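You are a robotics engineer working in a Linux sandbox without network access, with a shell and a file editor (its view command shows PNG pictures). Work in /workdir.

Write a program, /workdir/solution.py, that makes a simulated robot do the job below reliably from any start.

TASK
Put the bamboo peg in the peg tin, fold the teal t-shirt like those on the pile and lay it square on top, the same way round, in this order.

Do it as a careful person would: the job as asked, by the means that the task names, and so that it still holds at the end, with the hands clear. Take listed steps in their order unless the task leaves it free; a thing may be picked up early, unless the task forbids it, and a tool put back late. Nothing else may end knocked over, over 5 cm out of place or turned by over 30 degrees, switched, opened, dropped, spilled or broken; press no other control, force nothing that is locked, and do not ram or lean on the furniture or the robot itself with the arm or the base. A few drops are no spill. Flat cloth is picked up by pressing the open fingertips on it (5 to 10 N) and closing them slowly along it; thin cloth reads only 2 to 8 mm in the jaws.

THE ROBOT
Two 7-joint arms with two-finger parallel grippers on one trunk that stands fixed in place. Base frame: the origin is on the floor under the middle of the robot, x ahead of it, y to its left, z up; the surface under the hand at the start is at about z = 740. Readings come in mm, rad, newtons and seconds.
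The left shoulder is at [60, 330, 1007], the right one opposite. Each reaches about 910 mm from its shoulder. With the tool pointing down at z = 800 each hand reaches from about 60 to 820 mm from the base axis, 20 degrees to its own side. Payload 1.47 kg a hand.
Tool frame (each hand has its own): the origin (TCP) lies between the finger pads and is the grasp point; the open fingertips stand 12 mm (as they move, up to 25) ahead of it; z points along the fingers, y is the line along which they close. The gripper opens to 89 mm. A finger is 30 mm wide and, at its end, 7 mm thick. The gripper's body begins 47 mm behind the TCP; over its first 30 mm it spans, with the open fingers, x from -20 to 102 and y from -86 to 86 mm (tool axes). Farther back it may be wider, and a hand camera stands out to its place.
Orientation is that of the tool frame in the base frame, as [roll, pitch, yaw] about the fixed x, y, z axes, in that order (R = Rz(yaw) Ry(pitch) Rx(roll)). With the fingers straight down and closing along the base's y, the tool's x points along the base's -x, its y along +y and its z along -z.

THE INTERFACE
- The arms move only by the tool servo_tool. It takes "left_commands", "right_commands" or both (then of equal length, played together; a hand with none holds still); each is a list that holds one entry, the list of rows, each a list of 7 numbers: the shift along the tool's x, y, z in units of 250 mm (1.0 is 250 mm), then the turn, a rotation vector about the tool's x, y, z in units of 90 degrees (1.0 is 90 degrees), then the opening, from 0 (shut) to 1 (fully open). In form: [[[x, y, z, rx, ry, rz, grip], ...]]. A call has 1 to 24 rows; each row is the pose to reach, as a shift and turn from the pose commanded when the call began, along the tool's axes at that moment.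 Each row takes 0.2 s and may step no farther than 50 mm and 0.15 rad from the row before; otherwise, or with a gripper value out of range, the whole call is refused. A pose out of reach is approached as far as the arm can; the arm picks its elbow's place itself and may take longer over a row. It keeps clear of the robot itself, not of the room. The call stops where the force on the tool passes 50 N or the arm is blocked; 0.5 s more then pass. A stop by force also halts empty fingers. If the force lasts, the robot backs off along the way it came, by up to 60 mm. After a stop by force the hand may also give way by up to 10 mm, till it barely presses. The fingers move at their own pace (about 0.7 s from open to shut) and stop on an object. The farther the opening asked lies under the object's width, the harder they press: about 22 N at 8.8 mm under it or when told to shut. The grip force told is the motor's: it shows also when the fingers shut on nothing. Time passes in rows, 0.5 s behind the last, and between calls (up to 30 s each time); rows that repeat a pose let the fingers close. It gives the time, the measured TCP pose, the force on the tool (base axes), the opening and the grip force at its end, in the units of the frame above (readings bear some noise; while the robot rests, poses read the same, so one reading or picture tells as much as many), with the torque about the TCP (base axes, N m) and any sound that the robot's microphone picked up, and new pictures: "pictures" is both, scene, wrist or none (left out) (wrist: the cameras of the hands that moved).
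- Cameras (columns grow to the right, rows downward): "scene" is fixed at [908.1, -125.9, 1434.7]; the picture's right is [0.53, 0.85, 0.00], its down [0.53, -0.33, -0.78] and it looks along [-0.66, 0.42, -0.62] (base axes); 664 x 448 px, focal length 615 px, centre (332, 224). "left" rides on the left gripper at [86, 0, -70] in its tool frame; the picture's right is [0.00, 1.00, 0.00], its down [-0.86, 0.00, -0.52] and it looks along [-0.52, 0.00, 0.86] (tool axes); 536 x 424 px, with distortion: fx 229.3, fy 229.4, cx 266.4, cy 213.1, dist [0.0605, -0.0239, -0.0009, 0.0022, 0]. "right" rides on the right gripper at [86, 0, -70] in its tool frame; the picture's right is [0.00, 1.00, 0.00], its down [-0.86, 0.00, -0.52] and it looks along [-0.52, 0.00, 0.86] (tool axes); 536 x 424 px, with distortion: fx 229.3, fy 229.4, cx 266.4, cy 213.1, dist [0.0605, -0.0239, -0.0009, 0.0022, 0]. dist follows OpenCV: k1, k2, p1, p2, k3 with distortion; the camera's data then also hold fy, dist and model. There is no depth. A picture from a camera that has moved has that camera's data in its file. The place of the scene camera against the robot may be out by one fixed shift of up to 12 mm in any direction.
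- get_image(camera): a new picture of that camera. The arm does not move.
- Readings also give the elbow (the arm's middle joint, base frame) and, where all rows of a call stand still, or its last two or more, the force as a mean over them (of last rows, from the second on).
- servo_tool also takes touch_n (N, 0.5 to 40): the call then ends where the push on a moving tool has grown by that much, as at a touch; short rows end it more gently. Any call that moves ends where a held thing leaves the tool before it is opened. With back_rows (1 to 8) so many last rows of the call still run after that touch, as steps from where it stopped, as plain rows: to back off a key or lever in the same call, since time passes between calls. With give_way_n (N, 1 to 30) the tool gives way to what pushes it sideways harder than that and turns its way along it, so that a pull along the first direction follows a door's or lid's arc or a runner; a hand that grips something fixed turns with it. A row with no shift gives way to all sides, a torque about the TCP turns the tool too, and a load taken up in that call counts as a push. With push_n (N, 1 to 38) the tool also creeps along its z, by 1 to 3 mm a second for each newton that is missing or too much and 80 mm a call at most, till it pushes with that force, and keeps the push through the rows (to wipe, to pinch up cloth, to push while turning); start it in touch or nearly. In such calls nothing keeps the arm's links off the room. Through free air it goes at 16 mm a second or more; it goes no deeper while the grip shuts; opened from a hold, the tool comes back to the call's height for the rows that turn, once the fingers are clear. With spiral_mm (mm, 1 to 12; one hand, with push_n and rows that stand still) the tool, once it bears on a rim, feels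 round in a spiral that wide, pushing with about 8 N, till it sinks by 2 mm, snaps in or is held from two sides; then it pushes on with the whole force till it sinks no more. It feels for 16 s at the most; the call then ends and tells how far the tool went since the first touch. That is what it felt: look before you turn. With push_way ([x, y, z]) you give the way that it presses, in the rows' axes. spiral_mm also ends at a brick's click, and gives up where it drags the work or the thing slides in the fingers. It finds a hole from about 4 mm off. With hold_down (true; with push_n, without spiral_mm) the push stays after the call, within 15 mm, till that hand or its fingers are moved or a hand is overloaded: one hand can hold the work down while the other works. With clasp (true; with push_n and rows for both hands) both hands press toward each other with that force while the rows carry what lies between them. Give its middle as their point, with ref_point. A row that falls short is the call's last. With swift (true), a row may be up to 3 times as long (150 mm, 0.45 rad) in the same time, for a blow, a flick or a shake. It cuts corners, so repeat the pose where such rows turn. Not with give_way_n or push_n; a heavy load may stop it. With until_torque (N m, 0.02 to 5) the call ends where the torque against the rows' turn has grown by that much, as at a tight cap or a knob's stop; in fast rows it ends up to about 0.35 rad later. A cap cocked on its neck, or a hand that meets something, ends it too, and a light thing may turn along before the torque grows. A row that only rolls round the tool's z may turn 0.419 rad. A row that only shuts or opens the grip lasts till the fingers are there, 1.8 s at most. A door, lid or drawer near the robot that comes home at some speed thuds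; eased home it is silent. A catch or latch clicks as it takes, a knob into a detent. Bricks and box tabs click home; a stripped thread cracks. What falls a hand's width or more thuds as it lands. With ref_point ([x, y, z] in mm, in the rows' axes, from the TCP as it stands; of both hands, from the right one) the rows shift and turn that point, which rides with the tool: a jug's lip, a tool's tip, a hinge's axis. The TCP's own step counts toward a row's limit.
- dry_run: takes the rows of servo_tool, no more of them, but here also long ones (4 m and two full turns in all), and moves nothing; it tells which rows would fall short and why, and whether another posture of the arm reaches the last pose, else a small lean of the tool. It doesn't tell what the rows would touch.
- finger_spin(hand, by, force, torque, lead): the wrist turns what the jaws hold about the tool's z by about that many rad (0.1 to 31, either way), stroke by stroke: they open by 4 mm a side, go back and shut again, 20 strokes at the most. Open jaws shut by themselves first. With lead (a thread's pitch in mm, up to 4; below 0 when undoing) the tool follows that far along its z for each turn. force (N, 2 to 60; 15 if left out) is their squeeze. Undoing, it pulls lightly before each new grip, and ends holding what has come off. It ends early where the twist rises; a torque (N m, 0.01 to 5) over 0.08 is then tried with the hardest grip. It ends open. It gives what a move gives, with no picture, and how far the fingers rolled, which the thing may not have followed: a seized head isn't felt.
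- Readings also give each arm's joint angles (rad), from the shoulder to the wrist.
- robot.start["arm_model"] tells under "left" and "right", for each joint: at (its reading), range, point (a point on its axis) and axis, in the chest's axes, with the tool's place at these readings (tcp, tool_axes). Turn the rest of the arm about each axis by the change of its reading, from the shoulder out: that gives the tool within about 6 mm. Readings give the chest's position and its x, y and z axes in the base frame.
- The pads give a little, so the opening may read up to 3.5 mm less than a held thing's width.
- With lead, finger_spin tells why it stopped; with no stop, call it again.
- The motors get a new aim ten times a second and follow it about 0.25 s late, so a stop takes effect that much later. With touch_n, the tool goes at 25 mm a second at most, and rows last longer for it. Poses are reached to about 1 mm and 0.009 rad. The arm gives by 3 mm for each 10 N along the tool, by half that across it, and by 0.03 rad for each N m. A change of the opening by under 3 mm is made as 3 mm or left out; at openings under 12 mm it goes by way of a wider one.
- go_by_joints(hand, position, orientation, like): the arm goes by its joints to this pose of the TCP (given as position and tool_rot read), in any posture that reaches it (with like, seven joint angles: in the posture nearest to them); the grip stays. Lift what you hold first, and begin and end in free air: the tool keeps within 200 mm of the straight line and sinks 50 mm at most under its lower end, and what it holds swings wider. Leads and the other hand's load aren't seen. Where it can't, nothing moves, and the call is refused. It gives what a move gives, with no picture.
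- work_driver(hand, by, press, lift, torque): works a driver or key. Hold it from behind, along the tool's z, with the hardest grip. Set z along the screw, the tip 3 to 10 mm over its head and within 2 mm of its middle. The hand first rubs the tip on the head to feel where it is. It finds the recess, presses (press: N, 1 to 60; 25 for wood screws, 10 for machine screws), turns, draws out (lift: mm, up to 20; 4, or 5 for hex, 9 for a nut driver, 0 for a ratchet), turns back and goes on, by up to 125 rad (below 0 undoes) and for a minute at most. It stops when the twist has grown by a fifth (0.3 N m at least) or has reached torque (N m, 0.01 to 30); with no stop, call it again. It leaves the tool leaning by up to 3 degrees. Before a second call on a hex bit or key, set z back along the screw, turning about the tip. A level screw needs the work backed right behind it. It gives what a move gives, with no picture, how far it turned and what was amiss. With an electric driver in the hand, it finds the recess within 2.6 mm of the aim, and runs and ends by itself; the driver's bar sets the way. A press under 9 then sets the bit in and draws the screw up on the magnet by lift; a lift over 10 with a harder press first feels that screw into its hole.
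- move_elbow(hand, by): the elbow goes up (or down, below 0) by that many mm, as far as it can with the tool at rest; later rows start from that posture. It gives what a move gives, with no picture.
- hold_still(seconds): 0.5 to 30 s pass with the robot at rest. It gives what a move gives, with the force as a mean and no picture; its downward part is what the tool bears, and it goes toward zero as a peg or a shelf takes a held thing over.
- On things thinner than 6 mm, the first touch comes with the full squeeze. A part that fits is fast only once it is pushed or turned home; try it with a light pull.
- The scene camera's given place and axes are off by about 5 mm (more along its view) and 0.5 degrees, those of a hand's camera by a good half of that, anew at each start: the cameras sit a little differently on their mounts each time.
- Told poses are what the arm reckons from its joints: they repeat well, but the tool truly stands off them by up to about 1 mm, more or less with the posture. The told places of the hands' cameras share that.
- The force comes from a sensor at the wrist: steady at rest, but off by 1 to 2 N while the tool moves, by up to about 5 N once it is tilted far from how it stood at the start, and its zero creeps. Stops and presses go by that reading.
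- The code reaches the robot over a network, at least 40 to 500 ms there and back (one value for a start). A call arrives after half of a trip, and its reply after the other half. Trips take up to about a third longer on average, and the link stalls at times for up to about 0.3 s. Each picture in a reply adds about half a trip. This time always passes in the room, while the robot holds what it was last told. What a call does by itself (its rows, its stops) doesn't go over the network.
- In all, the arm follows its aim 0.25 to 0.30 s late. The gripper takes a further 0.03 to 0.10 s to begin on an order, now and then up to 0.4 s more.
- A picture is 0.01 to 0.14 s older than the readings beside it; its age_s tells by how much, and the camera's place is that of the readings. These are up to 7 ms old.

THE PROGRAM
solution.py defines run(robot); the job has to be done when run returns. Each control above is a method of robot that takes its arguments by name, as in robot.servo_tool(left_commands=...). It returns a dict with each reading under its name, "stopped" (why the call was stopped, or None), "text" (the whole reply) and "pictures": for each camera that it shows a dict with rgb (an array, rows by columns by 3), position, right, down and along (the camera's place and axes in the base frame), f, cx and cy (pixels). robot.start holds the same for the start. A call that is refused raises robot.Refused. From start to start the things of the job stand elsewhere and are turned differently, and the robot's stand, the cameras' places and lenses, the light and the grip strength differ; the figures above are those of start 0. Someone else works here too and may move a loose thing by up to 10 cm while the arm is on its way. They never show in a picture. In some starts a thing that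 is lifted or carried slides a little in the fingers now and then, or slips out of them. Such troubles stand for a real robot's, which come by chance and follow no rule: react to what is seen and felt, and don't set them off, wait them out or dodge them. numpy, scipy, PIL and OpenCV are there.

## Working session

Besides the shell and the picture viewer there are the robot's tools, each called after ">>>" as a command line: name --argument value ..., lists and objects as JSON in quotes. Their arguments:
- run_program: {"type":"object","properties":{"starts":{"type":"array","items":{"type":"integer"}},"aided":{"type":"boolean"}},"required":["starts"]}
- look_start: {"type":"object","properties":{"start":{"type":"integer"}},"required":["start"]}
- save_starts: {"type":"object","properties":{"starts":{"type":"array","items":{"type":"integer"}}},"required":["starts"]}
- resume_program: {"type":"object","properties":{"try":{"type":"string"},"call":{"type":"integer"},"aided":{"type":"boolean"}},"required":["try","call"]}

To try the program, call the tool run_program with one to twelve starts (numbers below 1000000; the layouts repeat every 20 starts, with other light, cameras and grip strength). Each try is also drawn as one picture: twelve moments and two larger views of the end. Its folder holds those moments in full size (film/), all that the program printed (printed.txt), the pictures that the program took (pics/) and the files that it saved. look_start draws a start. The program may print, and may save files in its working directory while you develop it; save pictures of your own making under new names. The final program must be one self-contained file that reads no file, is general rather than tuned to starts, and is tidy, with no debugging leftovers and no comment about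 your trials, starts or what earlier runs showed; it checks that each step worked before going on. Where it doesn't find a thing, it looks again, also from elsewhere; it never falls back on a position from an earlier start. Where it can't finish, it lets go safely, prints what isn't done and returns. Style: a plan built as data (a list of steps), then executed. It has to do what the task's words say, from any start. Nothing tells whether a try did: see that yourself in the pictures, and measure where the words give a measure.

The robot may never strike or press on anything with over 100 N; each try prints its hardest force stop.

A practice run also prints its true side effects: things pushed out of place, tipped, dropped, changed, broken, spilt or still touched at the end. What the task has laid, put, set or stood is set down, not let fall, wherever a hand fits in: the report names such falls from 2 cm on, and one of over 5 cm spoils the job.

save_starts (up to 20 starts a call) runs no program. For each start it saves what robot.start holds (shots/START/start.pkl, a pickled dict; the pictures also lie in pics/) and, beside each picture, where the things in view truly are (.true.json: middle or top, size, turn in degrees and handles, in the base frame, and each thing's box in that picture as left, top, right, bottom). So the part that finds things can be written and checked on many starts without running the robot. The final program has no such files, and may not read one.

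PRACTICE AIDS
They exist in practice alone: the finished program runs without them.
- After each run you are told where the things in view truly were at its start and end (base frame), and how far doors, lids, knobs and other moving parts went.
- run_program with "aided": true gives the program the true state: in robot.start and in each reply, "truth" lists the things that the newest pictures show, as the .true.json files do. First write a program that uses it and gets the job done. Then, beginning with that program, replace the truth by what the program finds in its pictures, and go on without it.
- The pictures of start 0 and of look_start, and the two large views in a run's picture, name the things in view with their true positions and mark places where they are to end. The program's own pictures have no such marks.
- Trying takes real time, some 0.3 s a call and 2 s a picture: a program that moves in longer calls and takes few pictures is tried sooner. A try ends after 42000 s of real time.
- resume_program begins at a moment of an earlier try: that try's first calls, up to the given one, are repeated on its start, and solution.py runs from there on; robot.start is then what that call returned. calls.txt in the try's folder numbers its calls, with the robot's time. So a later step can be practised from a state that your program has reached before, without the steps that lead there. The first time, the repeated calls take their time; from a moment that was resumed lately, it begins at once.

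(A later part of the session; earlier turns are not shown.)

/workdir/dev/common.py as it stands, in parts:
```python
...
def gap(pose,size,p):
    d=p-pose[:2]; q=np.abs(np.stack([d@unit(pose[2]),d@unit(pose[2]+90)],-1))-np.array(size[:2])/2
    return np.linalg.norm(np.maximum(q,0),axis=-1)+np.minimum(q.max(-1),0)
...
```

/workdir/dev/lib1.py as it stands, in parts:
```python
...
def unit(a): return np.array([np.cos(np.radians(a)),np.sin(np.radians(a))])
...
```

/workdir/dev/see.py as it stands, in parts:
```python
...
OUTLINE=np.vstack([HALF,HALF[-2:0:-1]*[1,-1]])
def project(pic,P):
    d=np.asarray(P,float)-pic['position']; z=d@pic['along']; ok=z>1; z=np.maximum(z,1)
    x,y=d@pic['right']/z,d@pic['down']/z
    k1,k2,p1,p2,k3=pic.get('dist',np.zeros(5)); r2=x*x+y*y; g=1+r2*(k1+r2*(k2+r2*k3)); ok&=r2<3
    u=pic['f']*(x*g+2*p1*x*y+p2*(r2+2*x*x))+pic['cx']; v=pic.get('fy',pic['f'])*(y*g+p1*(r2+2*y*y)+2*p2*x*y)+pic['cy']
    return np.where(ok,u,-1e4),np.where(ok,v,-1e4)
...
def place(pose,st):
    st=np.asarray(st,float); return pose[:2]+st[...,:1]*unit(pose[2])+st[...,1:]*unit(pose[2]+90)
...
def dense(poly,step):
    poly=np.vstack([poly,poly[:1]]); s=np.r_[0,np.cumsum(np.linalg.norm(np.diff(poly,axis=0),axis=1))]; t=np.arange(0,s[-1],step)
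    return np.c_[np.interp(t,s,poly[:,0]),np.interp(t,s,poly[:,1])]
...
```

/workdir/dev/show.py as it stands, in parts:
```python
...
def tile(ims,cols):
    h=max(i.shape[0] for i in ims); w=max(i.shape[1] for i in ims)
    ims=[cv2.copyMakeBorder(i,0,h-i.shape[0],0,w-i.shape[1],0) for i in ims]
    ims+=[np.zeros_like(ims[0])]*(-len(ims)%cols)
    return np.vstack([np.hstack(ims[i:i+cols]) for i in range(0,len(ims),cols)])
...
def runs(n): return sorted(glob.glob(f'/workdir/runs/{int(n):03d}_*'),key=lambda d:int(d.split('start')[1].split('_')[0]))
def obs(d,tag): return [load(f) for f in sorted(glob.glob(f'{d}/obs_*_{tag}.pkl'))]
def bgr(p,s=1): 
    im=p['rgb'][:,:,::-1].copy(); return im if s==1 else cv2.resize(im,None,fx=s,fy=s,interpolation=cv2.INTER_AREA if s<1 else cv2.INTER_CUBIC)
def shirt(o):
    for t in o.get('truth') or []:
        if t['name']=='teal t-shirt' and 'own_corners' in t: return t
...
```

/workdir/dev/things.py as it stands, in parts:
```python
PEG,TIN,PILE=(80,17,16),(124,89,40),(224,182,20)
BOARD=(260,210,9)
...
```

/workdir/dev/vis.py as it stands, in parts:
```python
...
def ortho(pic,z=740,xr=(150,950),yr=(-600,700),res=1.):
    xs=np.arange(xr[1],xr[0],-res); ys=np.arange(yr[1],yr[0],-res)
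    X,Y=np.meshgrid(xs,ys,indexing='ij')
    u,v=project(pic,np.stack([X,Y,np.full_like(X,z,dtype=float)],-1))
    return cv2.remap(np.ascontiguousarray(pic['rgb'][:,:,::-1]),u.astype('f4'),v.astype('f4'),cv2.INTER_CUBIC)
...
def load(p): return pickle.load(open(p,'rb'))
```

View /workdir/v/a.jpg

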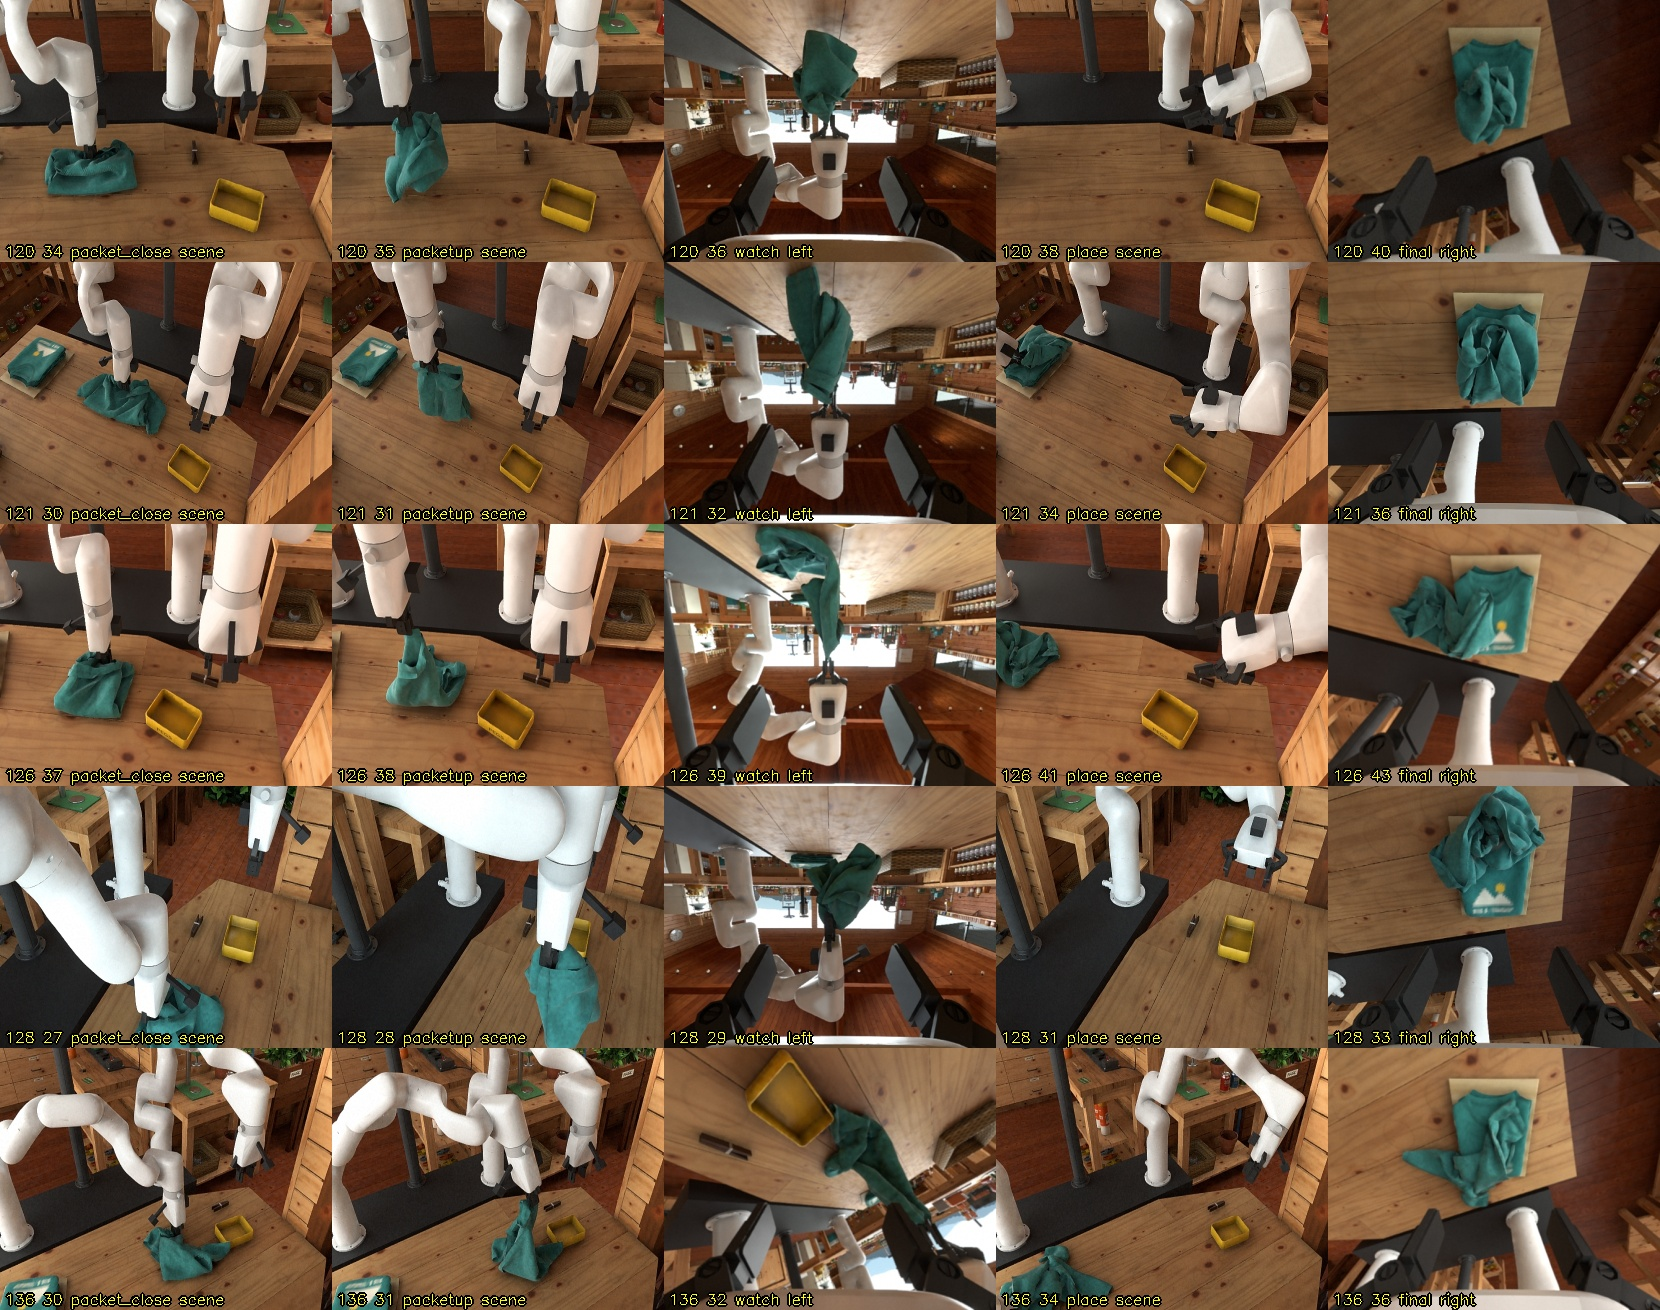

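```bash
cd /workdir; cat dev/see.py dev/things.py; cat dev/fake.py; cat dev/kin.py
```

```text
from scipy import ndimage, optimize
CLEAR_ROWS=238
RES=2.0; X0,X1,Y0,Y1=150.,870.,-640.,640.
GX,GY=np.meshgrid(np.arange(X0,X1,RES),np.arange(Y0,Y1,RES),indexing='ij')
HALF=np.array([(13,0),(10,30),(0,52),(9,64),(28,110),(56,165),(110,253),(200,207),(183,163),(428,163),(428,0)],float)
OUTLINE=np.vstack([HALF,HALF[-2:0:-1]*[1,-1]])
def project(pic,P):
    d=np.asarray(P,float)-pic['position']; z=d@pic['along']; ok=z>1; z=np.maximum(z,1)
    x,y=d@pic['right']/z,d@pic['down']/z
    k1,k2,p1,p2,k3=pic.get('dist',np.zeros(5)); r2=x*x+y*y; g=1+r2*(k1+r2*(k2+r2*k3)); ok&=r2<3
    u=pic['f']*(x*g+2*p1*x*y+p2*(r2+2*x*x))+pic['cx']; v=pic.get('fy',pic['f'])*(y*g+p1*(r2+2*y*y)+2*p2*x*y)+pic['cy']
    return np.where(ok,u,-1e4),np.where(ok,v,-1e4)
def rays(pic,uv):
    K=np.array([[pic['f'],0,pic['cx']],[0,pic.get('fy',pic['f']),pic['cy']],[0,0,1]])
    n=cv2.undistortPoints(np.asarray(uv,float).reshape(-1,1,2),K,np.asarray(pic.get('dist',np.zeros(5)),float))[:,0]
    d=n[:,:1]*pic['right']+n[:,1:]*pic['down']+pic['along']
    return d/np.linalg.norm(d,axis=1,keepdims=True)
def mosaic(pics,z):
    rgb=np.zeros(GX.shape+(3,),np.float32); best=np.full(GX.shape,np.inf)
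    for pic in pics:
        u,v=project(pic,np.dstack([GX,GY,np.full(GX.shape,z)]))
        slant=np.hypot(GX-pic['position'][0],GY-pic['position'][1])
        use=(u>1)&(u<pic['rgb'].shape[1]-2)&(v>1)&(v<CLEAR_ROWS)&(slant<best)
        rgb[use]=cv2.remap(pic['rgb'],u.astype('f4'),v.astype('f4'),cv2.INTER_LINEAR)[use]; best[use]=slant[use]
    return rgb,np.isfinite(best)
def tealness(rgb):
    r,g,b=np.moveaxis(cv2.GaussianBlur(rgb.astype(np.float32),(0,0),0.8),-1,0)
    return (np.minimum(g,1.2*b)-r)/(r+g+b+60)
def cloth_mask(rgb):
    t=tealness(rgb); lab,n=ndimage.label(t>0.02); core=np.unique(lab[ndimage.binary_erosion(t>0.10)])
    m=np.isin(lab,core[core>0])&ndimage.binary_dilation(t>0.05,iterations=2)
    return m
def cells(xy): return (np.asarray(xy,float)-[X0,Y0])/RES
def fill(poly):
    m=np.zeros(GX.shape,np.uint8); cv2.fillPoly(m,[np.round(cells(poly)[:,::-1]*8).astype(np.int32)],1,shift=3); return m>0
def contour(mask):
    c=max(cv2.findContours(mask.astype(np.uint8),cv2.RETR_EXTERNAL,cv2.CHAIN_APPROX_NONE)[0],key=len)[:,0,::-1]
    return ndimage.gaussian_filter1d(c*RES+[X0,Y0],1.0,axis=0,mode='wrap')
def shirt_mask(pics,pile,z=746.):
    rgb,seen=mosaic(pics,z); teal=cloth_mask(rgb)
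    if pile is not None: teal&=~pile
    r,g,b=np.moveaxis(rgb,-1,0); pale=(b>0.75*r)&(r>1.5*np.median(r[teal]))&seen
    m=ndimage.binary_opening(ndimage.binary_fill_holes(teal|(pale&ndimage.binary_closing(teal,iterations=12))))
    lab,n=ndimage.label(m); m=lab==1+np.argmax(np.bincount(lab.ravel())[1:])
    inner=ndimage.binary_erosion(m,iterations=3)
    return m,inner&~teal&(r>1.5*np.median(r[teal])),rgb
def place(pose,st):
    st=np.asarray(st,float); return pose[:2]+st[...,:1]*unit(pose[2])+st[...,1:]*unit(pose[2]+90)
def folded(fold,p):
    if fold is None: return p
    n=unit(fold[0]); return p-2*np.maximum(p@n-fold[1],0)[...,None]*n
def dense(poly,step):
    poly=np.vstack([poly,poly[:1]]); s=np.r_[0,np.cumsum(np.linalg.norm(np.diff(poly,axis=0),axis=1))]; t=np.arange(0,s[-1],step)
    return np.c_[np.interp(t,s,poly[:,0]),np.interp(t,s,poly[:,1])]
def fit_shirt(mask):
    """Pose of the flat template, folded along at most one line, that best covers the mask."""
    edge=contour(mask); mid=edge.mean(0); N=200; res=4.; org=mid-N*res/2
    def draw(*polys,res=res):
        m=np.zeros((int(N*4/res),)*2,np.uint8)
        for p in polys: cv2.fillPoly(m,[np.round((p-org)/res*16).astype(np.int32)],1,shift=4)
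        return m
    pts=dense(OUTLINE,6.)
    def model(x,r):
        p=place(x[:3],pts)
        if len(x)==3: return draw(p,res=r)
        n=unit(x[3]); d=p@n-x[4]-mid@n
        return draw(p-np.maximum(d,0)[:,None]*n,p-(d+np.maximum(d,0))[:,None]*n,res=r)
    seen={r:draw(edge,res=r) for r in (4.,2.)}
    def miss(x,r=4.): return cv2.countNonZero(model(x,r)^seen[r])/cv2.countNonZero(seen[r])
    hull=cv2.approxPolyDP(cv2.convexHull(edge.astype(np.float32)),7,True)[:,0].astype(float)
    sides=np.roll(hull,-1,0)-hull; L=np.linalg.norm(sides,axis=1); lines=[None]
    for i in np.argsort(-L)[:3]:
        n=np.array([sides[i,1],-sides[i,0]])/L[i]; n*=np.sign((hull[i]-mid)@n)
        if L[i]>150: lines.append([np.degrees(np.arctan2(n[1],n[0])),(hull[i]-mid)@n+4])
    seeds=[]
    for line in lines:
        polys=[edge] if line is None else [edge,edge-2*(((edge-mid)@unit(line[0]))-line[1])[:,None]*unit(line[0])]
        area=np.pad(cv2.resize(draw(*polys).astype(np.float32),None,fx=.5,fy=.5,interpolation=cv2.INTER_AREA),25); found=[]
        for a in range(0,360,8):
            p=place(np.array([0,0,a]),OUTLINE); lo=p.min(0); t=np.zeros(tuple((np.ptp(p,axis=0)[::-1]/8+2).astype(int)),np.float32)
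            cv2.fillPoly(t,[np.round((p-lo)*2).astype(np.int32)],1,shift=4)
            c=cv2.matchTemplate(area,t,cv2.TM_CCORR); j,i=np.nonzero((c==ndimage.maximum_filter(c,3))&(c>0.97*c.max()))
            for k in np.linspace(0,len(i)-1,min(len(i),8)).astype(int):
                x=np.r_[org+(np.array([i[k],j[k]])-25)*8+2-lo,a,line or []]; found.append((miss(x),x))
        seeds+=sorted(found,key=lambda f:f[0])[:5]
    def polish(x,r,step,n):
        o=optimize.minimize(miss,x,args=(r,),method='Nelder-Mead',options=dict(initial_simplex=np.vstack([x,x+np.diag([1,1,.4,.3,.6][:len(x)])*step]),maxfev=n,xatol=.3,fatol=1e-4))
        return o.fun+0.008*(len(x)>3),o.x
    best=sorted((polish(x,4.,12,160) for _,x in sorted(seeds,key=lambda f:f[0])[:10]),key=lambda f:f[0])[:2]
    err,x=min((polish(x,2.,5,200) for _,x in best),key=lambda f:f[0])
    return err,x[:3],(None if len(x)==3 else np.array([x[3],x[4]+mid@unit(x[3])]))
def hanging_tips(pic,top):
    """Rays to the downward tips of the cloth that hangs from `top`, with their heights in its plane."""
    lab,n=ndimage.label(ndimage.binary_closing(cloth_mask(pic['rgb']),iterations=2))
    u,v=project(pic,top-np.arange(60,330,10)[:,None]*[0,0,1]); line=np.zeros(lab.shape,np.uint8)
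    cv2.polylines(line,[np.c_[u,v][u>-1e3].astype(np.int32)],False,1,30); ids=lab[(line>0)&(lab>0)]
    if not len(ids): return []
    c=max(cv2.findContours((lab==np.bincount(ids).argmax()).astype(np.uint8),cv2.RETR_EXTERNAL,cv2.CHAIN_APPROX_NONE)[0],key=len)[:,0]
    d=rays(pic,ndimage.gaussian_filter1d(c.astype(float),1.2,axis=0,mode='wrap')); n=np.r_[top[:2]-pic['position'][:2],0]
    p=pic['position']+d*(n@n/(d@n))[:,None]; z=p[:,2]
    k=np.nonzero((z==ndimage.minimum_filter1d(z,41,mode='wrap'))&(z<z.min()+70))[0]
    return [(d[i],p[i]) for i in k[np.argsort(z[k])]]
def meet(o1,d1,o2,d2):
    t=np.linalg.lstsq(np.c_[d1,-d2],o2-o1,rcond=None)[0]; a,b=o1+t[0]*d1,o2+t[1]*d2
    return (a+b)/2,np.linalg.norm(a-b)
PEG,TIN,PILE=(80,17,16),(124,89,40),(224,182,20)
BOARD=(260,210,9)
def rect(pose,size,grow=0.): return place(pose,np.array([(1,1),(1,-1),(-1,-1),(-1,1)])*(np.array(size[:2])/2+grow))
def blobs(mask,least):
    lab,n=ndimage.label(mask)
    return [lab==i for i in range(1,n+1) if np.count_nonzero(lab==i)*RES**2>least]
def box_of(mask):
    mid,size,a=cv2.minAreaRect(np.c_[GX[mask],GY[mask]].astype(np.float32))
    return np.array([*mid,a+90*(size[1]>size[0])]),np.sort(size)[::-1]+RES
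def fit_box(pic,mask,pose,size,base=TABLE):
    """Pose of an upright box whose outline best covers the mask's blob, and the share that it misses."""
    def outline(x):
        u,v=project(pic,[(*p,z) for p in rect(x,size) for z in (base,base+size[2])])
        return cv2.fillConvexPoly(np.zeros(mask.shape,np.uint8),cv2.convexHull(np.round(np.c_[u,v]*8).astype(np.int32)),1,shift=3)[:CLEAR_ROWS]>0
    lab=ndimage.label(mask[:CLEAR_ROWS])[0]; ids=lab[outline(pose)&(lab>0)]
    if not len(ids): return pose,1.
    hull=cv2.convexHull(cv2.findNonZero((lab==np.bincount(ids).argmax()).astype(np.uint8)))
    seen=cv2.fillConvexPoly(np.zeros(lab.shape,np.uint8),hull,1)>0
    for step in (10,3):
        o=optimize.minimize(lambda x:np.count_nonzero(outline(x)^seen)/seen.sum(),pose,method='Nelder-Mead',options=dict(initial_simplex=np.vstack([pose,pose+np.eye(3)*step]),xatol=.3,fatol=1e-3))
        pose=o.x
    return pose,o.fun
def yellow_mask(rgb):
    r,g,b=np.moveaxis(cv2.GaussianBlur(rgb.astype(np.float32),(0,0),1.0)+5,-1,0); wood=(r>1.1*g)&(g>35)
    tone=np.log(g/b)-0.8*np.log(r/g)
    return ndimage.binary_opening((tone>np.median(tone[wood])+0.3)&(r>0.95*g)&(g>25))
def nearest(pics,xy): return min(pics,key=lambda p:np.linalg.norm((p['position']+300*p['along'])[:2]-xy))
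def find_tin(pics):
    found=[]
    for m in blobs(yellow_mask(mosaic(pics,TABLE+25)[0]),3000):
        pose=box_of(m)[0]; pic=nearest(pics,pose[:2])
        found+=[fit_box(pic,yellow_mask(pic['rgb']),pose+[0,0,a],TIN) for a in (0,90)]
    pose,miss=min(found,key=lambda f:f[1],default=(None,1))
    log('      tin',pose,round(miss,3))
    return pose if miss<0.22 else None
def find_peg(pics,z=TABLE+12):
    rgb,seen=mosaic(pics,z); light=np.log(rgb[...,0]+12); light[~seen|(tealness(rgb)>0.04)|(GX<195)]=0
    hidden=(light==0).astype(np.float32); best=(0,None); x,y=np.mgrid[-28:29,-28:29]*RES
    for a in range(0,180,10):
        s,t=x*unit(a)[0]+y*unit(a)[1],y*unit(a)[0]-x*unit(a)[1]
        def mean(im,s0,t0,ds,dt):
            k=((abs(s-s0)<ds)&(abs(t-t0)<dt)).astype(np.float32); return cv2.filter2D(im,-1,k/k.sum())
        dark=np.max([mean(light,s0,0,7,6) for s0 in (-30,-15,15,30)],axis=0)
        round_=np.min([mean(light,s0,t0,18,3) for s0 in (-20,20) for t0 in (-18,18)]+[mean(light,s0,0,3,7) for s0 in (-49,49)],axis=0)
        score=np.where(mean(hidden,0,0,40,8)>0.01,0,round_-dark); k=np.unravel_index(score.argmax(),score.shape)
        if score[k]>best[0]: best=(score[k],np.array([GX[k],GY[k],a]),(round_[k]+dark[k])/2)
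    log('      peg',best)
    if best[0]<0.15: return None
    m=fill(rect(best[1],PEG,7))&(light<best[2]); p=np.c_[GX[m],GY[m]]
    axis=np.linalg.eigh(np.cov(p.T))[1][:,1]; s=(p-p.mean(0))@axis
    return np.array([*(p.mean(0)+axis*(s.min()+s.max())/2),np.degrees(np.arctan2(axis[1],axis[0]))])
def pale_mask(rgb,teal):
    r,g,b=np.moveaxis(rgb.astype(np.float32),-1,0)
    return (b>0.72*r)&(r>1.6*np.median(r[teal]))&~teal
def whole_cloth(rgb):
    teal=cloth_mask(rgb)
    if not teal.any(): return teal
    return ndimage.binary_opening(ndimage.binary_fill_holes(teal|(pale_mask(rgb,teal)&ndimage.binary_closing(teal,iterations=10))))
def find_pile(pics):
    """Pose of the pile; its angle points from the print to the collar."""
    rgb=mosaic(pics,TABLE+48)[0]; teal=cloth_mask(rgb); found=[]
    for m in blobs(whole_cloth(rgb),25000):
        pose=box_of(m)[0]; pic=nearest(pics,pose[:2]); white=pale_mask(rgb,teal)&ndimage.binary_erosion(m,iterations=3)
        if white.sum()*RES**2<1000: continue
        away=pose[:2]-[GX[white].mean(),GY[white].mean()]; pose[2]=max(pose[2]+np.arange(4)*90,key=lambda a:unit(a)@away)
        found.append(fit_box(pic,whole_cloth(pic['rgb']),pose,PILE,TABLE+26))
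    pose,miss=min(found,key=lambda f:f[1],default=(None,1))
    log('      pile',pose,round(miss,3))
    if miss>0.2: return None
    return np.array([*pose[:2],wrap(pose[2])])
def wrap(a,mid=0.,period=360.): return mid+(a-mid+period/2)%period-period/2
def cloth_outline(pics,pile,z=TABLE+5):
    """Footprint of the loose shirt: what every picture that shows a spot takes for cloth."""
    out=np.ones(GX.shape,bool); once=np.zeros(GX.shape,bool)
    for pic in pics:
        u,v=project(pic,np.dstack([GX,GY,np.full(GX.shape,z)])); seen=(u>1)&(u<pic['rgb'].shape[1]-2)&(v>1)&(v<CLEAR_ROWS)
        m=cv2.remap(whole_cloth(pic['rgb'][:CLEAR_ROWS+4]).astype(np.float32),u.astype('f4'),v.astype('f4'),cv2.INTER_LINEAR)>0.5
        out&=m|~seen; once|=seen
    out&=once&~fill(rect(pile,PILE,14))
    return max(blobs(ndimage.binary_opening(out,iterations=2),4000),key=np.sum,default=None)
def corners(mask,reach=36.):
    """Tips of the outline, most promising first, each with the way into the cloth."""
    p=dense(contour(mask),3.); k=int(reach/3); mid=np.array([GX[mask].mean(),GY[mask].mean()])
    inward=sum(np.roll(p,j,0) for j in range(-k,k+1))/(2*k+1)-p; sharp=np.linalg.norm(inward,axis=1); inward/=sharp[:,None]+1e-6
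    convex=mask[tuple(np.round(cells(p+inward*8)).astype(int).clip(0,np.array(GX.shape)-1).T)]
    tips=np.nonzero(convex&(sharp==ndimage.maximum_filter1d(sharp,k+1,mode='wrap'))&(sharp>5))[0]
    score=np.linalg.norm(p-mid,axis=1)+4*sharp-0.2*(p-mid)[:,1]
    return [(p[i],inward[i],score[i]) for i in tips[np.argsort(-score[tips])]]
def colour_gains(pic):
    """Gains that give the table's wood one standard colour, whatever the camera's cast and exposure."""
    u,v=project(pic,np.dstack([GX,GY,np.full(GX.shape,TABLE)])[50::4,::4]); ok=(u>0)&(u<pic['rgb'].shape[1]-1)&(v>0)&(v<CLEAR_ROWS)
    c=pic['rgb'][v[ok].astype(int),u[ok].astype(int)].astype(float)
    return np.array([165,117,75])/np.median(c[c[:,0]>1.1*c[:,1]],axis=0)
def balanced(pic,gains): return {**pic,'rgb':(pic['rgb']*gains).clip(0,255).astype(np.uint8)}
"""Kinematic stand-in for the robot: catches crashes, too-long rows and joint limits."""
import sys,os,json,pickle,copy,runpy,numpy as np
sys.path.insert(0,'/workdir/dev')
from kin import *
class Refused(Exception): pass
class Fake:
    Refused=Refused
    def __init__(s,n,start=None):
        s.start=start or pickle.load(open(f'/workdir/shots/{n%20}/start.pkl','rb'))
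        if 'truth' not in s.start:
            s.start['truth']=sum((json.load(open(f'/workdir/shots/{n%20}/pics/000_{c}.true.json'))['things'] for c in('scene','left','right')),[])
        s.K={h:Kin(h) for h in HANDS}; s.q={h:np.array(s.start[h+'_joint angles']) for h in HANDS}
        s.p={h:np.array(s.start[h+'_position']) for h in HANDS}; s.R={h:Rot.from_euler('xyz',s.start[h+'_tool_rot']).as_matrix() for h in HANDS}
        s.g={h:s.start[h+'_grip_width'] for h in HANDS}; s.t=0; s.n=0
    def reply(s,pics=None,stop=None):
        o={k:v for k,v in s.start.items() if k!='pictures'}; o['time']=s.t; o['stopped']=stop; o['text']=''; o['pictures']=s.start['pictures'] if pics else {}
        for h in HANDS:
            o[h+'_position']=list(s.p[h]); o[h+'_tool_rot']=list(Rot.from_matrix(s.R[h]).as_euler('xyz')); o[h+'_grip_width']=max(s.g[h],4.); o[h+'_joint angles']=list(s.q[h])
        return o
    def servo_tool(s,left_commands=None,right_commands=None,pictures=None,swift=False,touch_n=None,**kw):
        s.n+=1; stop=None; N=0
        for h,c in (('left',left_commands),('right',right_commands)):
            if c is None: continue
            rows=np.array(c[0]); assert 1<=len(rows)<=24; N=len(rows)
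            p0,R0=s.p[h],s.R[h]; k=3 if swift else 1; warned=False
            for i,r in enumerate(rows):
                p=p0+R0@r[:3]*250; R=R0@Rot.from_rotvec(r[3:6]*np.pi/2).as_matrix()
                v=Rot.from_matrix(s.R[h].T@R).as_rotvec(); lim=0.419 if np.linalg.norm(v[:2])<1e-3 else 0.15*k
                if np.linalg.norm(p-s.p[h])>50*k or np.linalg.norm(v)>lim or not 0<=r[6]<=1: raise Refused(f'call {s.n} row {i+1} {h} {np.linalg.norm(p-s.p[h])} {v}')
                if touch_n and p[2]<764: stop='touch'; break
                q=s.q[h]; K=s.K[h]
                p1,R1,P,A=K.fk(q); J=np.vstack([np.cross(A,p1-P).T/300,A.T]); nul=np.linalg.svd(J)[2][-1]
                gr=-np.array([0,0,1,0,0.3,0,0])*q-((q-K.rng.mean(1))/(np.ptp(K.rng,axis=1)/2))**7*2
                q,ok=K.ik(p,R,q+nul*np.clip(nul@gr*0.2,-.05,.05))
                if not ok and not warned: print(f'!! call {s.n} row {i+1} {h} unreachable',np.round(p),np.round(q,2),file=sys.stderr); warned=True
                s.q[h]=q; s.p[h]=p; s.R[h]=R; s.g[h]=r[6]*88.8
        s.t+=N*.2+.7
        return s.reply(pictures,stop)
    def go_by_joints(s,hand,position,orientation,like=None):
        R=Rot.from_euler('xyz',orientation).as_matrix(); q,ok=s.K[hand].ik(np.array(position),R,like if like is not None else s.q[hand],200)
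        if not ok: print('!! go_by_joints unreachable',hand,position,file=sys.stderr)
        s.q[hand]=q; s.p[hand]=np.array(position); s.R[hand]=R; s.t+=3; s.n+=1; return s.reply()
    def get_image(s,camera): s.t+=.3; return s.reply(True)
    def hold_still(s,seconds): s.t+=seconds; return s.reply()
if __name__=='__main__':
    import io,contextlib
    for n in map(int,sys.argv[1:]):
        d=f'/tmp/fake/000_start{n}'; os.makedirs(d,exist_ok=True); os.chdir(d)
        import glob; src=[x for x in glob.glob('/workdir/runs/00[56]_start*') if int(x.split('start')[1])%20==n%20]
        f=Fake(n); o=pickle.load(open(sorted(src)[-1]+'/obs_000_survey.pkl','rb')); f.start['pictures']={**f.start['pictures'],**o['pictures']}; f.start['pictures']={k:f.start['pictures'][k] for k in ('left','right','scene')}; print('start',n,file=sys.stderr)
        with contextlib.redirect_stdout(io.StringIO()): runpy.run_path('/workdir/solution.py')['run'](f)
        print('   time',round(f.t),'calls',f.n,file=sys.stderr)
import numpy as np, pickle
from scipy.spatial.transform import Rotation as Rot
from lib0 import *
S=pickle.load(open('/workdir/shots/0/start.pkl','rb'))
def rod(a,t):
    K=np.array([[0,-a[2],a[1]],[a[2],0,-a[0]],[-a[1],a[0],0]]); return np.eye(3)+np.sin(t)*K+(1-np.cos(t))*K@K
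class Kin:
    def __init__(s,h,S=S):
        m=S['arm_model'][h]; s.at=np.array(m['at']); s.rng=np.array(m['range']); s.pt=np.array(m['point'])+[0,0,1007]; s.ax=np.array(m['axis']); s.ax/=np.linalg.norm(s.ax,axis=1)[:,None]
        s.tcp=np.array(m['tcp'])+[0,0,1007]; s.R=np.array(m['tool_axes']).T
    def fk(s,q):
        R=np.eye(3); t=np.zeros(3); P=[];A=[]
        for i in range(7):
            P.append(R@s.pt[i]+t); A.append(R@s.ax[i])
            Ri=rod(s.ax[i],q[i]-s.at[i]); t=t+R@(s.pt[i]-Ri@s.pt[i]); R=R@Ri
        return R@s.tcp+t,R@s.R,np.array(P),np.array(A)
    def ik(s,p,R,q,it=60):
        q=np.array(q,float)
        for k in range(it):
            p0,R0,P,A=s.fk(q)
            e=np.r_[(p-p0)/300,Rot.from_matrix(R@R0.T).as_rotvec()]
            if np.abs(e).max()<2e-3: return q,True
            n=np.linalg.norm(e); e=e*min(1,0.3/n)
            J=np.vstack([np.cross(A,p0-P).T/300,A.T])
            for _ in range(3):
                dq=J.T@np.linalg.solve(J@J.T+1e-3*np.eye(6),e)
                bad=((q+dq<s.rng[:,0])|(q+dq>s.rng[:,1]))&(np.abs(J).sum(0)>0)
                if not bad.any(): break
                J[:,bad]=0
            q=np.clip(q+dq,s.rng[:,0],s.rng[:,1])
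        return q,False
```

```bash
cd /workdir; cat dev/e4.py; cat dev/vis.py | head -40; python3 - <<'E'
import json,glob
for s in range(20):
    T={}
    for f in glob.glob(f'shots/{s}/**/*.true.json',recursive=True):
        d=json.load(open(f)); 
        for t in (d if isinstance(d,list) else d.get('things',[])):
            if 'centre' in t: T[t['name']+('1' if t['name'].startswith('fold') and t['centre'][2]>770 else '')]=t
    if s==0: print(T.keys()); print(T['teal t-shirt'])
    print(s,[(k[:8],[round(x) for x in t['centre'][:2]],round(t.get('yaw',t.get('turn',0)) or 0)) for k,t in T.items() if not (k.startswith('fold') and k[-1]!='1')])
E
```

```text
SHOULDER={'left':np.array([60.,330.]),'right':np.array([60.,-330.])}
def heading(h,xy): d=np.asarray(xy[:2])-SHOULDER[h]; return np.degrees(np.arctan2(d[1],d[0]))
def by_joints(b,h,q):
    p,R=frame(q); psi=heading(h,q); k=1 if h=='left' else -1
    like=[-k*np.radians(psi),0.1,0,1.8,0,1.3,k*np.radians(q[3]+180-psi)]
    b.last=b.r.go_by_joints(hand=h,position=list(map(float,p)),orientation=list(map(float,Rot.from_matrix(R).as_euler('xyz'))),like=list(map(float,like)))
    b.q[h]=mod(q,g=b.q[h][6]); b.sync(h); b.say('joints'); log('      q',b.last[h+'_joint angles'])
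def pics(b): return [p for c,p in b.last['pictures'].items() if c!='scene']
def truth(b,*names):
    for n in names:
        t=b.things.get(n)
        if t: log('      TRUE',n,t['centre'],t['yaw'])
def peg_step(b,peg,tin):
    for attempt in range(4):
        for i in range(4):
            yaw=wrap(peg[2],heading('left',peg)-180,180)
            b.move(left=P((*peg[:2],870),yaw,g=.6),tag='overpeg',pictures='wrist'); new=find_peg(pics(b)); truth(b,'bamboo peg')
            if new is None: return False
            near=np.linalg.norm(new[:2]-peg[:2])<15; peg=new
            if near: break
        yaw=wrap(peg[2],yaw,180); q=P((*peg[:2],743),yaw,g=.6)
        b.move(left=[mod(q,z=790),q],tag='down'); b.move(left=mod(q,g=0),hold=1,tag='shut')
        b.move(left=mod(q,g=0,z=793),tag='up')
        if b.last['left_grip_width']>8: break
    yaw=wrap(tin[2],heading('left',tin)-180,180)
    b.move(left=P((*tin[:2],793),yaw),tag='overtin',pictures='wrist'); pic=pics(b)[0]
    log('      check',fit_box(pic,yellow_mask(pic['rgb']),tin,TIN)); truth(b,'peg tin')
    b.move(left=P((*tin[:2],757),yaw),tag='low'); b.move(left=P((*tin[:2],744),yaw),touch_n=4,speed=4,tag='touch')
    q=b.q['left']; b.move(left=[mod(q,g=.34),mod(q,g=.34),mod(q,g=.34,z=800),mod(q,g=1,z=900)],tag='intin',pictures='wrist')
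    find_peg(pics(b),TABLE+16); truth(b,'bamboo peg')
def run(robot):
    np.set_printoptions(precision=1,suppress=True); b=Bot(robot)
    by_joints(b,'left',P((470,330,1170),-180)); by_joints(b,'right',P((470,-230,1170),-180))
    b.move(left=mod(b.q['left'],g=1),right=mod(b.q['right'],g=1),tag='survey',pictures='wrist'); V=pics(b)
    peg,tin,pile=find_peg(V),find_tin(V),find_pile(V); truth(b,'bamboo peg','peg tin','pile')
    if peg is not None and tin is not None: peg_step(b,peg,tin)
    if pile is not None:
        b.move(right=P((*(pile[:2]-unit(pile[2])*30),990),-180+pile[2],g=1),tag='pile',pictures='wrist'); find_pile(pics(b)); truth(b,'pile','pile0','shirt board')
import numpy as np, cv2, pickle
def project(pic,P):
    P=np.asarray(P,float); d=P-np.asarray(pic['position'])
    z=d@np.asarray(pic['along']); zz=np.maximum(z,1e-3)
    x=d@np.asarray(pic['right'])/zz; y=d@np.asarray(pic['down'])/zz
    ok=z>1
    if 'dist' in pic:
        k1,k2,p1,p2,k3=pic['dist']; r2=x*x+y*y; ok=ok&(r2<3.0)
        g=1+k1*r2+k2*r2*r2+k3*r2**3
        x,y=x*g+2*p1*x*y+p2*(r2+2*x*x),y*g+p1*(r2+2*y*y)+2*p2*x*y
    u=pic['f']*x+pic['cx']; v=pic.get('fy',pic['f'])*y+pic['cy']
    return np.where(ok,u,-1e4),np.where(ok,v,-1e4)
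def ortho(pic,z=740,xr=(150,950),yr=(-600,700),res=1.):
    xs=np.arange(xr[1],xr[0],-res); ys=np.arange(yr[1],yr[0],-res)
    X,Y=np.meshgrid(xs,ys,indexing='ij')
    u,v=project(pic,np.stack([X,Y,np.full_like(X,z,dtype=float)],-1))
    return cv2.remap(np.ascontiguousarray(pic['rgb'][:,:,::-1]),u.astype('f4'),v.astype('f4'),cv2.INTER_CUBIC)
def grid(im,xr,yr,res=1.,step=100):
    for x in range(int(np.ceil(xr[0]/step))*step,xr[1],step):
        r=int((xr[1]-x)/res); cv2.line(im,(0,r),(12,r),(255,255,255),1); cv2.putText(im,str(x),(14,r+4),0,0.4,(255,255,255),1)
        for y in range(int(np.ceil(yr[0]/step))*step,yr[1],step):
            cv2.drawMarker(im,(int((yr[1]-y)/res),r),(255,255,255),cv2.MARKER_CROSS,5)
    for y in range(int(np.ceil(yr[0]/step))*step,yr[1],step):
        c=int((yr[1]-y)/res); cv2.putText(im,str(y),(c-12,12),0,0.4,(255,255,255),1)
    return im
def load(p): return pickle.load(open(p,'rb'))
dict_keys(['bamboo peg', 'teal t-shirt', 'peg tin'])
{'name': 'teal t-shirt', 'centre': [403.0, 114.0, 772.0], 'corners': [[332.0, 214.0, 743.0], [302.0, 165.0, 744.0], [450.0, -4.0, 748.0], [502.0, 70.0, 742.0]], 'top_z': 851.0, 'own_corners': [[324.0, 110.0, 741.0], [396.0, 118.0, 741.0], [452.0, 16.0, 741.0], [348.0, 191.0, 741.0]], 'lies_open': 0.21, 'neck': [487.0, 92.0, 745.0], 'box': [32, 135, 155, 256]}
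0 [('bamboo p', [325, 359], 177), ('teal t-s', [403, 114], 0), ('peg tin', [519, 447], -115)]
1 [('bamboo p', [354, 323], -78), ('teal t-s', [403, 14], 0), ('peg tin', [517, 337], -103)]
2 [('bamboo p', [328, 426], -56), ('teal t-s', [403, 114], 0), ('peg tin', [445, 389], -88)]
3 [('bamboo p', [338, 303], 50), ('teal t-s', [403, 14], 0), ('peg tin', [501, 314], -91)]
4 [('bamboo p', [325, 427], 99), ('teal t-s', [403, 114], 0), ('peg tin', [441, 375], 62), ('folded t', [426, -201], -77), ('shirt bo', [433, -203], -78)]
5 [('bamboo p', [354, 397], -103), ('teal t-s', [403, 114], 0), ('peg tin', [525, 398], -111)]
6 [('bamboo p', [323, 403], -102), ('teal t-s', [403, 64], 0), ('peg tin', [452, 324], 63)]
7 [('bamboo p', [349, 324], -75), ('teal t-s', [403, 64], 0), ('peg tin', [468, 387], -120)]
8 [('bamboo p', [325, 281], -90), ('teal t-s', [403, 14], 0), ('peg tin', [466, 277], -86)]
9 [('bamboo p', [344, 447], 44), ('teal t-s', [403, 114], 0), ('peg tin', [491, 437], -128)]
10 [('bamboo p', [334, 447], -49), ('teal t-s', [403, 114], 0), ('peg tin', [446, 391], 83)]
11 [('bamboo p', [326, 371], 24), ('teal t-s', [403, 114], 0), ('folded t', [408, -181], -62), ('shirt bo', [415, -181], -64), ('peg tin', [508, 447], -63)]
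12 [('bamboo p', [333, 456], -140), ('teal t-s', [403, 114], 0), ('peg tin', [495, 388], -91), ('folded t', [378, -201], -84), ('shirt bo', [385, -204], -85)]
13 [('bamboo p', [320, 298], 102), ('teal t-s', [403, 14], 0), ('peg tin', [433, 271], 84)]
14 [('bamboo p', [333, 372], -55), ('teal t-s', [403, 114], 0), ('peg tin', [473, 401], -87), ('folded t', [436, -206], -67), ('shirt bo', [443, -207], -68)]
15 [('bamboo p', [331, 273], 177), ('teal t-s', [403, 14], 0), ('peg tin', [518, 280], -94)]
16 [('bamboo p', [350, 458], 87), ('teal t-s', [403, 114], 0), ('peg tin', [490, 411], -97)]
17 [('bamboo p', [340, 395], -92), ('teal t-s', [403, 114], 0), ('peg tin', [451, 374], 14)]
18 [('bamboo p', [333, 357], 16), ('teal t-s', [403, 64], 0), ('peg tin', [471, 378], -91)]
19 [('bamboo p', [342, 386], -23), ('teal t-s', [403, 114], 0), ('folded t', [412, -203], -104), ('shirt bo', [417, -208], -106), ('peg tin', [470, 362], -107)]
```

```bash
cd /workdir; cat > dev/layouts.py <<'E'
import json,glob,pickle,numpy as np
L={}
def take(s,things):
    for t in things or []:
        if 'centre' not in t: continue
        k=t['name']
        if k.startswith('folded'):
            if t['centre'][2]>770: L.setdefault(s,{}).setdefault('pile',np.array([*t['centre'][:2],t['yaw']+90]))
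        if k=='peg tin': L.setdefault(s,{}).setdefault('tin',np.array([*t['centre'][:2],t['yaw']]))
for s in range(20):
    for f in glob.glob(f'/workdir/shots/{s}/**/*.true.json',recursive=True): take(s,json.load(open(f))['things'])
for f in glob.glob('/workdir/runs/0*/obs_000_survey.pkl'):
    take(int(f.split('start')[1].split('/')[0])%20,pickle.load(open(f,'rb')).get('truth'))
E
cat dev/lib1.py dev/see.py dev/things.py dev/common.py > /tmp/base.py
cat >> /tmp/base.py <<'E'
exec(open('/workdir/dev/layouts.py').read())
np.set_printoptions(precision=0,suppress=True)
pts=np.vstack([dense(np.array([(0,95),(428,95),(428,-260),(200,-260),(200,-340),(100,-340),(0,-160)],float),15.),[(s,t) for s in range(60,420,60) for t in (-220,-165,-110,-55,0,55)]])
for s in range(20):
    l=L[s]
    if 'pile' not in l: print(s,'no pile',l); continue
    def merit(p): 
        q=place(p,pts); return min(gap(l['pile'],BOARD,q).min(),gap(l['tin'],TIN,q).min())
    out=[]
    for a in (70,80,90,100,110):
        c=max((np.r_[np.array([430,y])-unit(a)*214,a] for y in range(-100,240,4)),key=merit); out.append((a,int(place(c,(214,0))[1]),int(merit(c))))
    print(s,l['pile'],l['tin'],out)
E
python3 /tmp/base.py
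```

```text
0 [ 388. -375.  -23.] [ 519.  447. -115.] [(70, 68, 105), (80, 72, 99), (90, 72, 86), (100, 56, 76), (110, 36, 66)]
1 no pile {'tin': array([ 517.,  337., -103.])}
2 [ 385. -335.   24.] [445. 389. -88.] [(70, 76, 18), (80, 68, 31), (90, 68, 40), (100, 64, 35), (110, 56, 21)]
3 no pile {'tin': array([501., 314., -91.])}
4 [ 426. -201.   13.] [441. 375.  62.] [(70, 236, -25), (80, 208, -20), (90, 120, -21), (100, 108, -20), (110, 184, -26)]
5 [ 441. -375.   28.] [ 525.  398. -111.] [(70, 84, 49), (80, 68, 57), (90, 52, 58), (100, 36, 50), (110, 16, 35)]
6 [ 361. -297.   19.] [452. 324.  63.] [(70, 180, -17), (80, 48, -8), (90, 48, -7), (100, 44, -11), (110, 44, -20)]
7 [ 376. -360.   27.] [ 468.  387. -120.] [(70, 64, 33), (80, 56, 43), (90, 52, 45), (100, 48, 37), (110, 40, 23)]
8 no pile {'tin': array([466., 277., -86.])}
9 [ 373. -366.   16.] [ 491.  437. -128.] [(70, 84, 65), (80, 76, 76), (90, 64, 79), (100, 56, 74), (110, 48, 57)]
10 no pile {'tin': array([446., 391.,  83.])}
11 [ 408. -181.   28.] [508. 447. -63.] [(70, 192, -16), (80, 180, -9), (90, 172, -8), (100, 164, -14), (110, 152, -26)]
12 [ 378. -201.    6.] [495. 388. -91.] [(70, 136, -20), (80, 128, -12), (90, 120, -9), (100, 112, -19), (110, 176, -26)]
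13 no pile {'tin': array([433., 271.,  84.])}
14 [ 436. -206.   23.] [473. 401. -87.] [(70, 228, -25), (80, 144, -19), (90, 136, -12), (100, 124, -13), (110, 112, -23)]
15 no pile {'tin': array([518., 280., -94.])}
16 [ 405. -344.  -21.] [490. 411. -97.] [(70, 60, 66), (80, 68, 68), (90, 72, 58), (100, 60, 48), (110, 40, 38)]
17 no pile {'tin': array([451., 374.,  14.])}
18 no pile {'tin': array([471., 378., -91.])}
19 [ 412. -203.  -14.] [ 470.  362. -107.] [(70, 192, -25), (80, 108, -20), (90, 192, -23), (100, 176, -27), (110, 224, -22)]
```

```bash
cd /workdir; cat dev/lib1.py dev/see.py dev/things.py dev/common.py > /tmp/base.py
cat >> /tmp/base.py <<'E'
exec(open('/workdir/dev/layouts.py').read())
np.set_printoptions(precision=0,suppress=True)
O=dense(OUTLINE,15.); O[:,1]=np.minimum(O[:,1],95); O=np.vstack([O,[(s,t) for s in range(60,420,50) for t in (-110,-55,0,55)]])
D=O[O[:,1]<-100]-[0,45]
for s in (2,4,6,11,12,14,19):
    l=L[s]
    def merit(p): 
        q=place(p,O); d=place(p,D)
        if q[:,0].min()<215 or q[:,0].max()>730: return -99
        return min(gap(l['pile'],BOARD,q).min(),gap(l['tin'],TIN,q).min(),gap(l['tin'],TIN,d).min()+10,gap(l['pile'],PILE,d).min()+15)
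    out=[]
    for a in (-30,-15,0,15,30,45,60,120,135,150,165,180):
        c=max((np.r_[np.array([x,y])-unit(a)*214,a] for y in range(-60,280,8) for x in range(380,560,15)),key=merit); out.append(f'{a}:{place(c,(214,0))}{int(merit(c))}')
    print(s,*out)
E
python3 /tmp/base.py
```

```text
2 -30:[455. 100.]74 -15:[440. 108.]105 0:[440. 132.]98 15:[440. 148.]65 30:[455. 132.]56 45:[455.  92.]46 60:[470.  60.]31 120:[440.  44.]18 135:[470.  -4.]40 150:[500. -20.]68 165:[455.  12.]91 180:[515.   4.]92
4 -30:[485. 156.]9 -15:[485. 156.]34 0:[440. 180.]24 15:[440. 196.]5 30:[455. 196.]-1 45:[455. 172.]0 60:[470. 148.]-2 120:[440. 188.]-23 135:[455. 220.]-22 150:[500.  44.]-4 165:[500.  60.]20 180:[485.  60.]34
6 -30:[485.  68.]41 -15:[440.  92.]62 0:[440. 116.]38 15:[470. 132.]16 30:[455. 116.]15 45:[455.  84.]14 60:[470.  60.]4 120:[455.  12.]-6 135:[470. -36.]6 150:[500. -36.]28 165:[500. -20.]48 180:[500.  -4.]54
11 -30:[440. 244.]43 -15:[455. 220.]62 0:[440. 228.]48 15:[440. 244.]14 30:[455. 228.]0 45:[455. 188.]-11 60:[395. 188.]-1 120:[410. 164.]-17 135:[455. 132.]4 150:[455. 132.]31 165:[500. 116.]48 180:[515. 108.]34
12 -30:[485. 156.]30 -15:[440. 180.]49 0:[440. 196.]27 15:[470. 204.]5 30:[455. 180.]-5 45:[455. 140.]-11 60:[395. 124.]-9 120:[425. 252.]-23 135:[455.  68.]-10 150:[455.  76.]19 165:[500.  60.]44 180:[515.  44.]31
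14 -30:[470. 180.]19 -15:[440. 188.]46 0:[440. 188.]51 15:[440. 204.]17 30:[455. 196.]-5 45:[455. 164.]-10 60:[395. 140.]-17 120:[455. 260.]-24 135:[455.  92.]-22 150:[485.  76.]7 165:[485.  84.]33 180:[515.  68.]31
19 -30:[440. 164.]21 -15:[440. 172.]26 0:[500. 188.]8 15:[470. 180.]0 30:[455. 164.]0 45:[455. 124.]-1 60:[470. 100.]-16 120:[425. 180.]-26 135:[440. 228.]-22 150:[455.  52.]8 165:[485.  36.]47 180:[515.  60.]31
```

```bash
cd /workdir; python3 -c "
import sys; sys.path.insert(0,'dev')
from show import *
ims=[]
for d in runs(7)[:1]+runs(7)[2:3]:
    o=obs(d,'survey')[0]; t=shirt(o); c=t['centre'][1]; xr=(260,560); yr=(int(c-150),int(c+150))
    for cam in('left','right'):
        im=ortho(o['pictures'][cam],z=745,xr=xr,yr=yr,res=.7)
        for k,p in enumerate(t['own_corners']+[t['neck']]): cv2.putText(im,'HhSsN'[k],(int((yr[1]-p[1])/.7)-4,int((xr[1]-p[0])/.7)+4),0,0.45,(0,0,255),1)
        ims.append(im)
for s in (0,2,5,9):
    o=load(f'shots/{s}/start.pkl'); p=o['pictures']['scene']; u,v=project(p,np.array([403,114,770.])); u,v=int(u),int(v)
    im=bgr(p)[max(v-85,0):v+85,max(u-85,0):u+85]; ims.append(cv2.resize(im,None,fx=2.5,fy=2.5,interpolation=cv2.INTER_CUBIC))
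cv2.imwrite('v/a.jpg',tile(ims,4))
"; grep -h -A3 "^(" runs/005_start*/log.txt | head -5; sed -n 1,14p dev/e3.py | cut -c1-260
```

```text
('x', 'midpar', 'diag', 'collar_tilt')
1 [survey] t=3.4 wall=11 l:[430, 330, 1170] F[0.3, -0.1, -0.2] w88.7 r:[430, -200, 1170] F[0.1, 0.4, 0.1] w88.7 
      obs 0 own [[324, 110, 741], [396, 118, 741], [452, 16, 741], [348, 191, 741]] neck [487.0, 92.0, 745.0] open 0.21 top 851.0
2 [turn] t=9.1 wall=23 l:[445, 109, 1015] F[-0.1, 0.0, -0.1] w48.7 r:[430, -292, 1122] F[0.4, 0.6, 0.3] w88.7 
--
VAR={ # hem pinch, sleeve pinch, hem-end pinch, transfer
 5:('diag','corner','x','collar'),25:('x','mid','x','fold'),9:('y','corner','y','collar'),29:('diag','mid','y','fold'),
 2:('x','corner','diag','collar'),22:('y','mid','diag','fold'),4:('diag','corner','x','two'),24:('x','mid','y','twodiag'),
 19:('x','corner','x','collar_y'),39:('diag','midpar','x','fold_y'),16:('x','midpar','diag','collar_tilt'),36:('diag','corner','y','fold_tilt')}
def look(b,c,tag,x=430):
    b.move(left=[mod(b.q['left'],z=max(b.q['left'][2],900)),P((x,c+230,1080),-90,(0,5),1)],right=[mod(b.q['right'],z=max(b.q['right'][2],900)),P((x,c-130,1120),-270,(0,-10),1)],tag=tag,pictures='both')
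def release(b,tag,g=0.45,**D):
    b.move(**{h:[mod(b.q[h],g=g,dz=1),mod(b.q[h],g=g,dz=2),mod(b.q[h],g=g,dz=3),mod(b.q[h],g=g,dz=15,d=np.array(d)*.7),mod(b.q[h],g=g,dz=60,d=d)] for h,d in D.items()},tag=tag,pictures='wrist')
def arc(q0,p1,h,n=8,lean=None,yaw=None):
    q1=mod(q0,lean=lean,yaw=yaw); q1[:3]=p1; out=[]
    for t in np.linspace(0,np.pi,n+1)[1:]:
        q=q0+(q1-q0)*(1-np.cos(t))/2; q[3:6]=(q0+(q1-q0)*t/np.pi)[3:6]; q[2]+=h*np.sin(t); out.append(q)
    return out
def unfold1(b,c):
```

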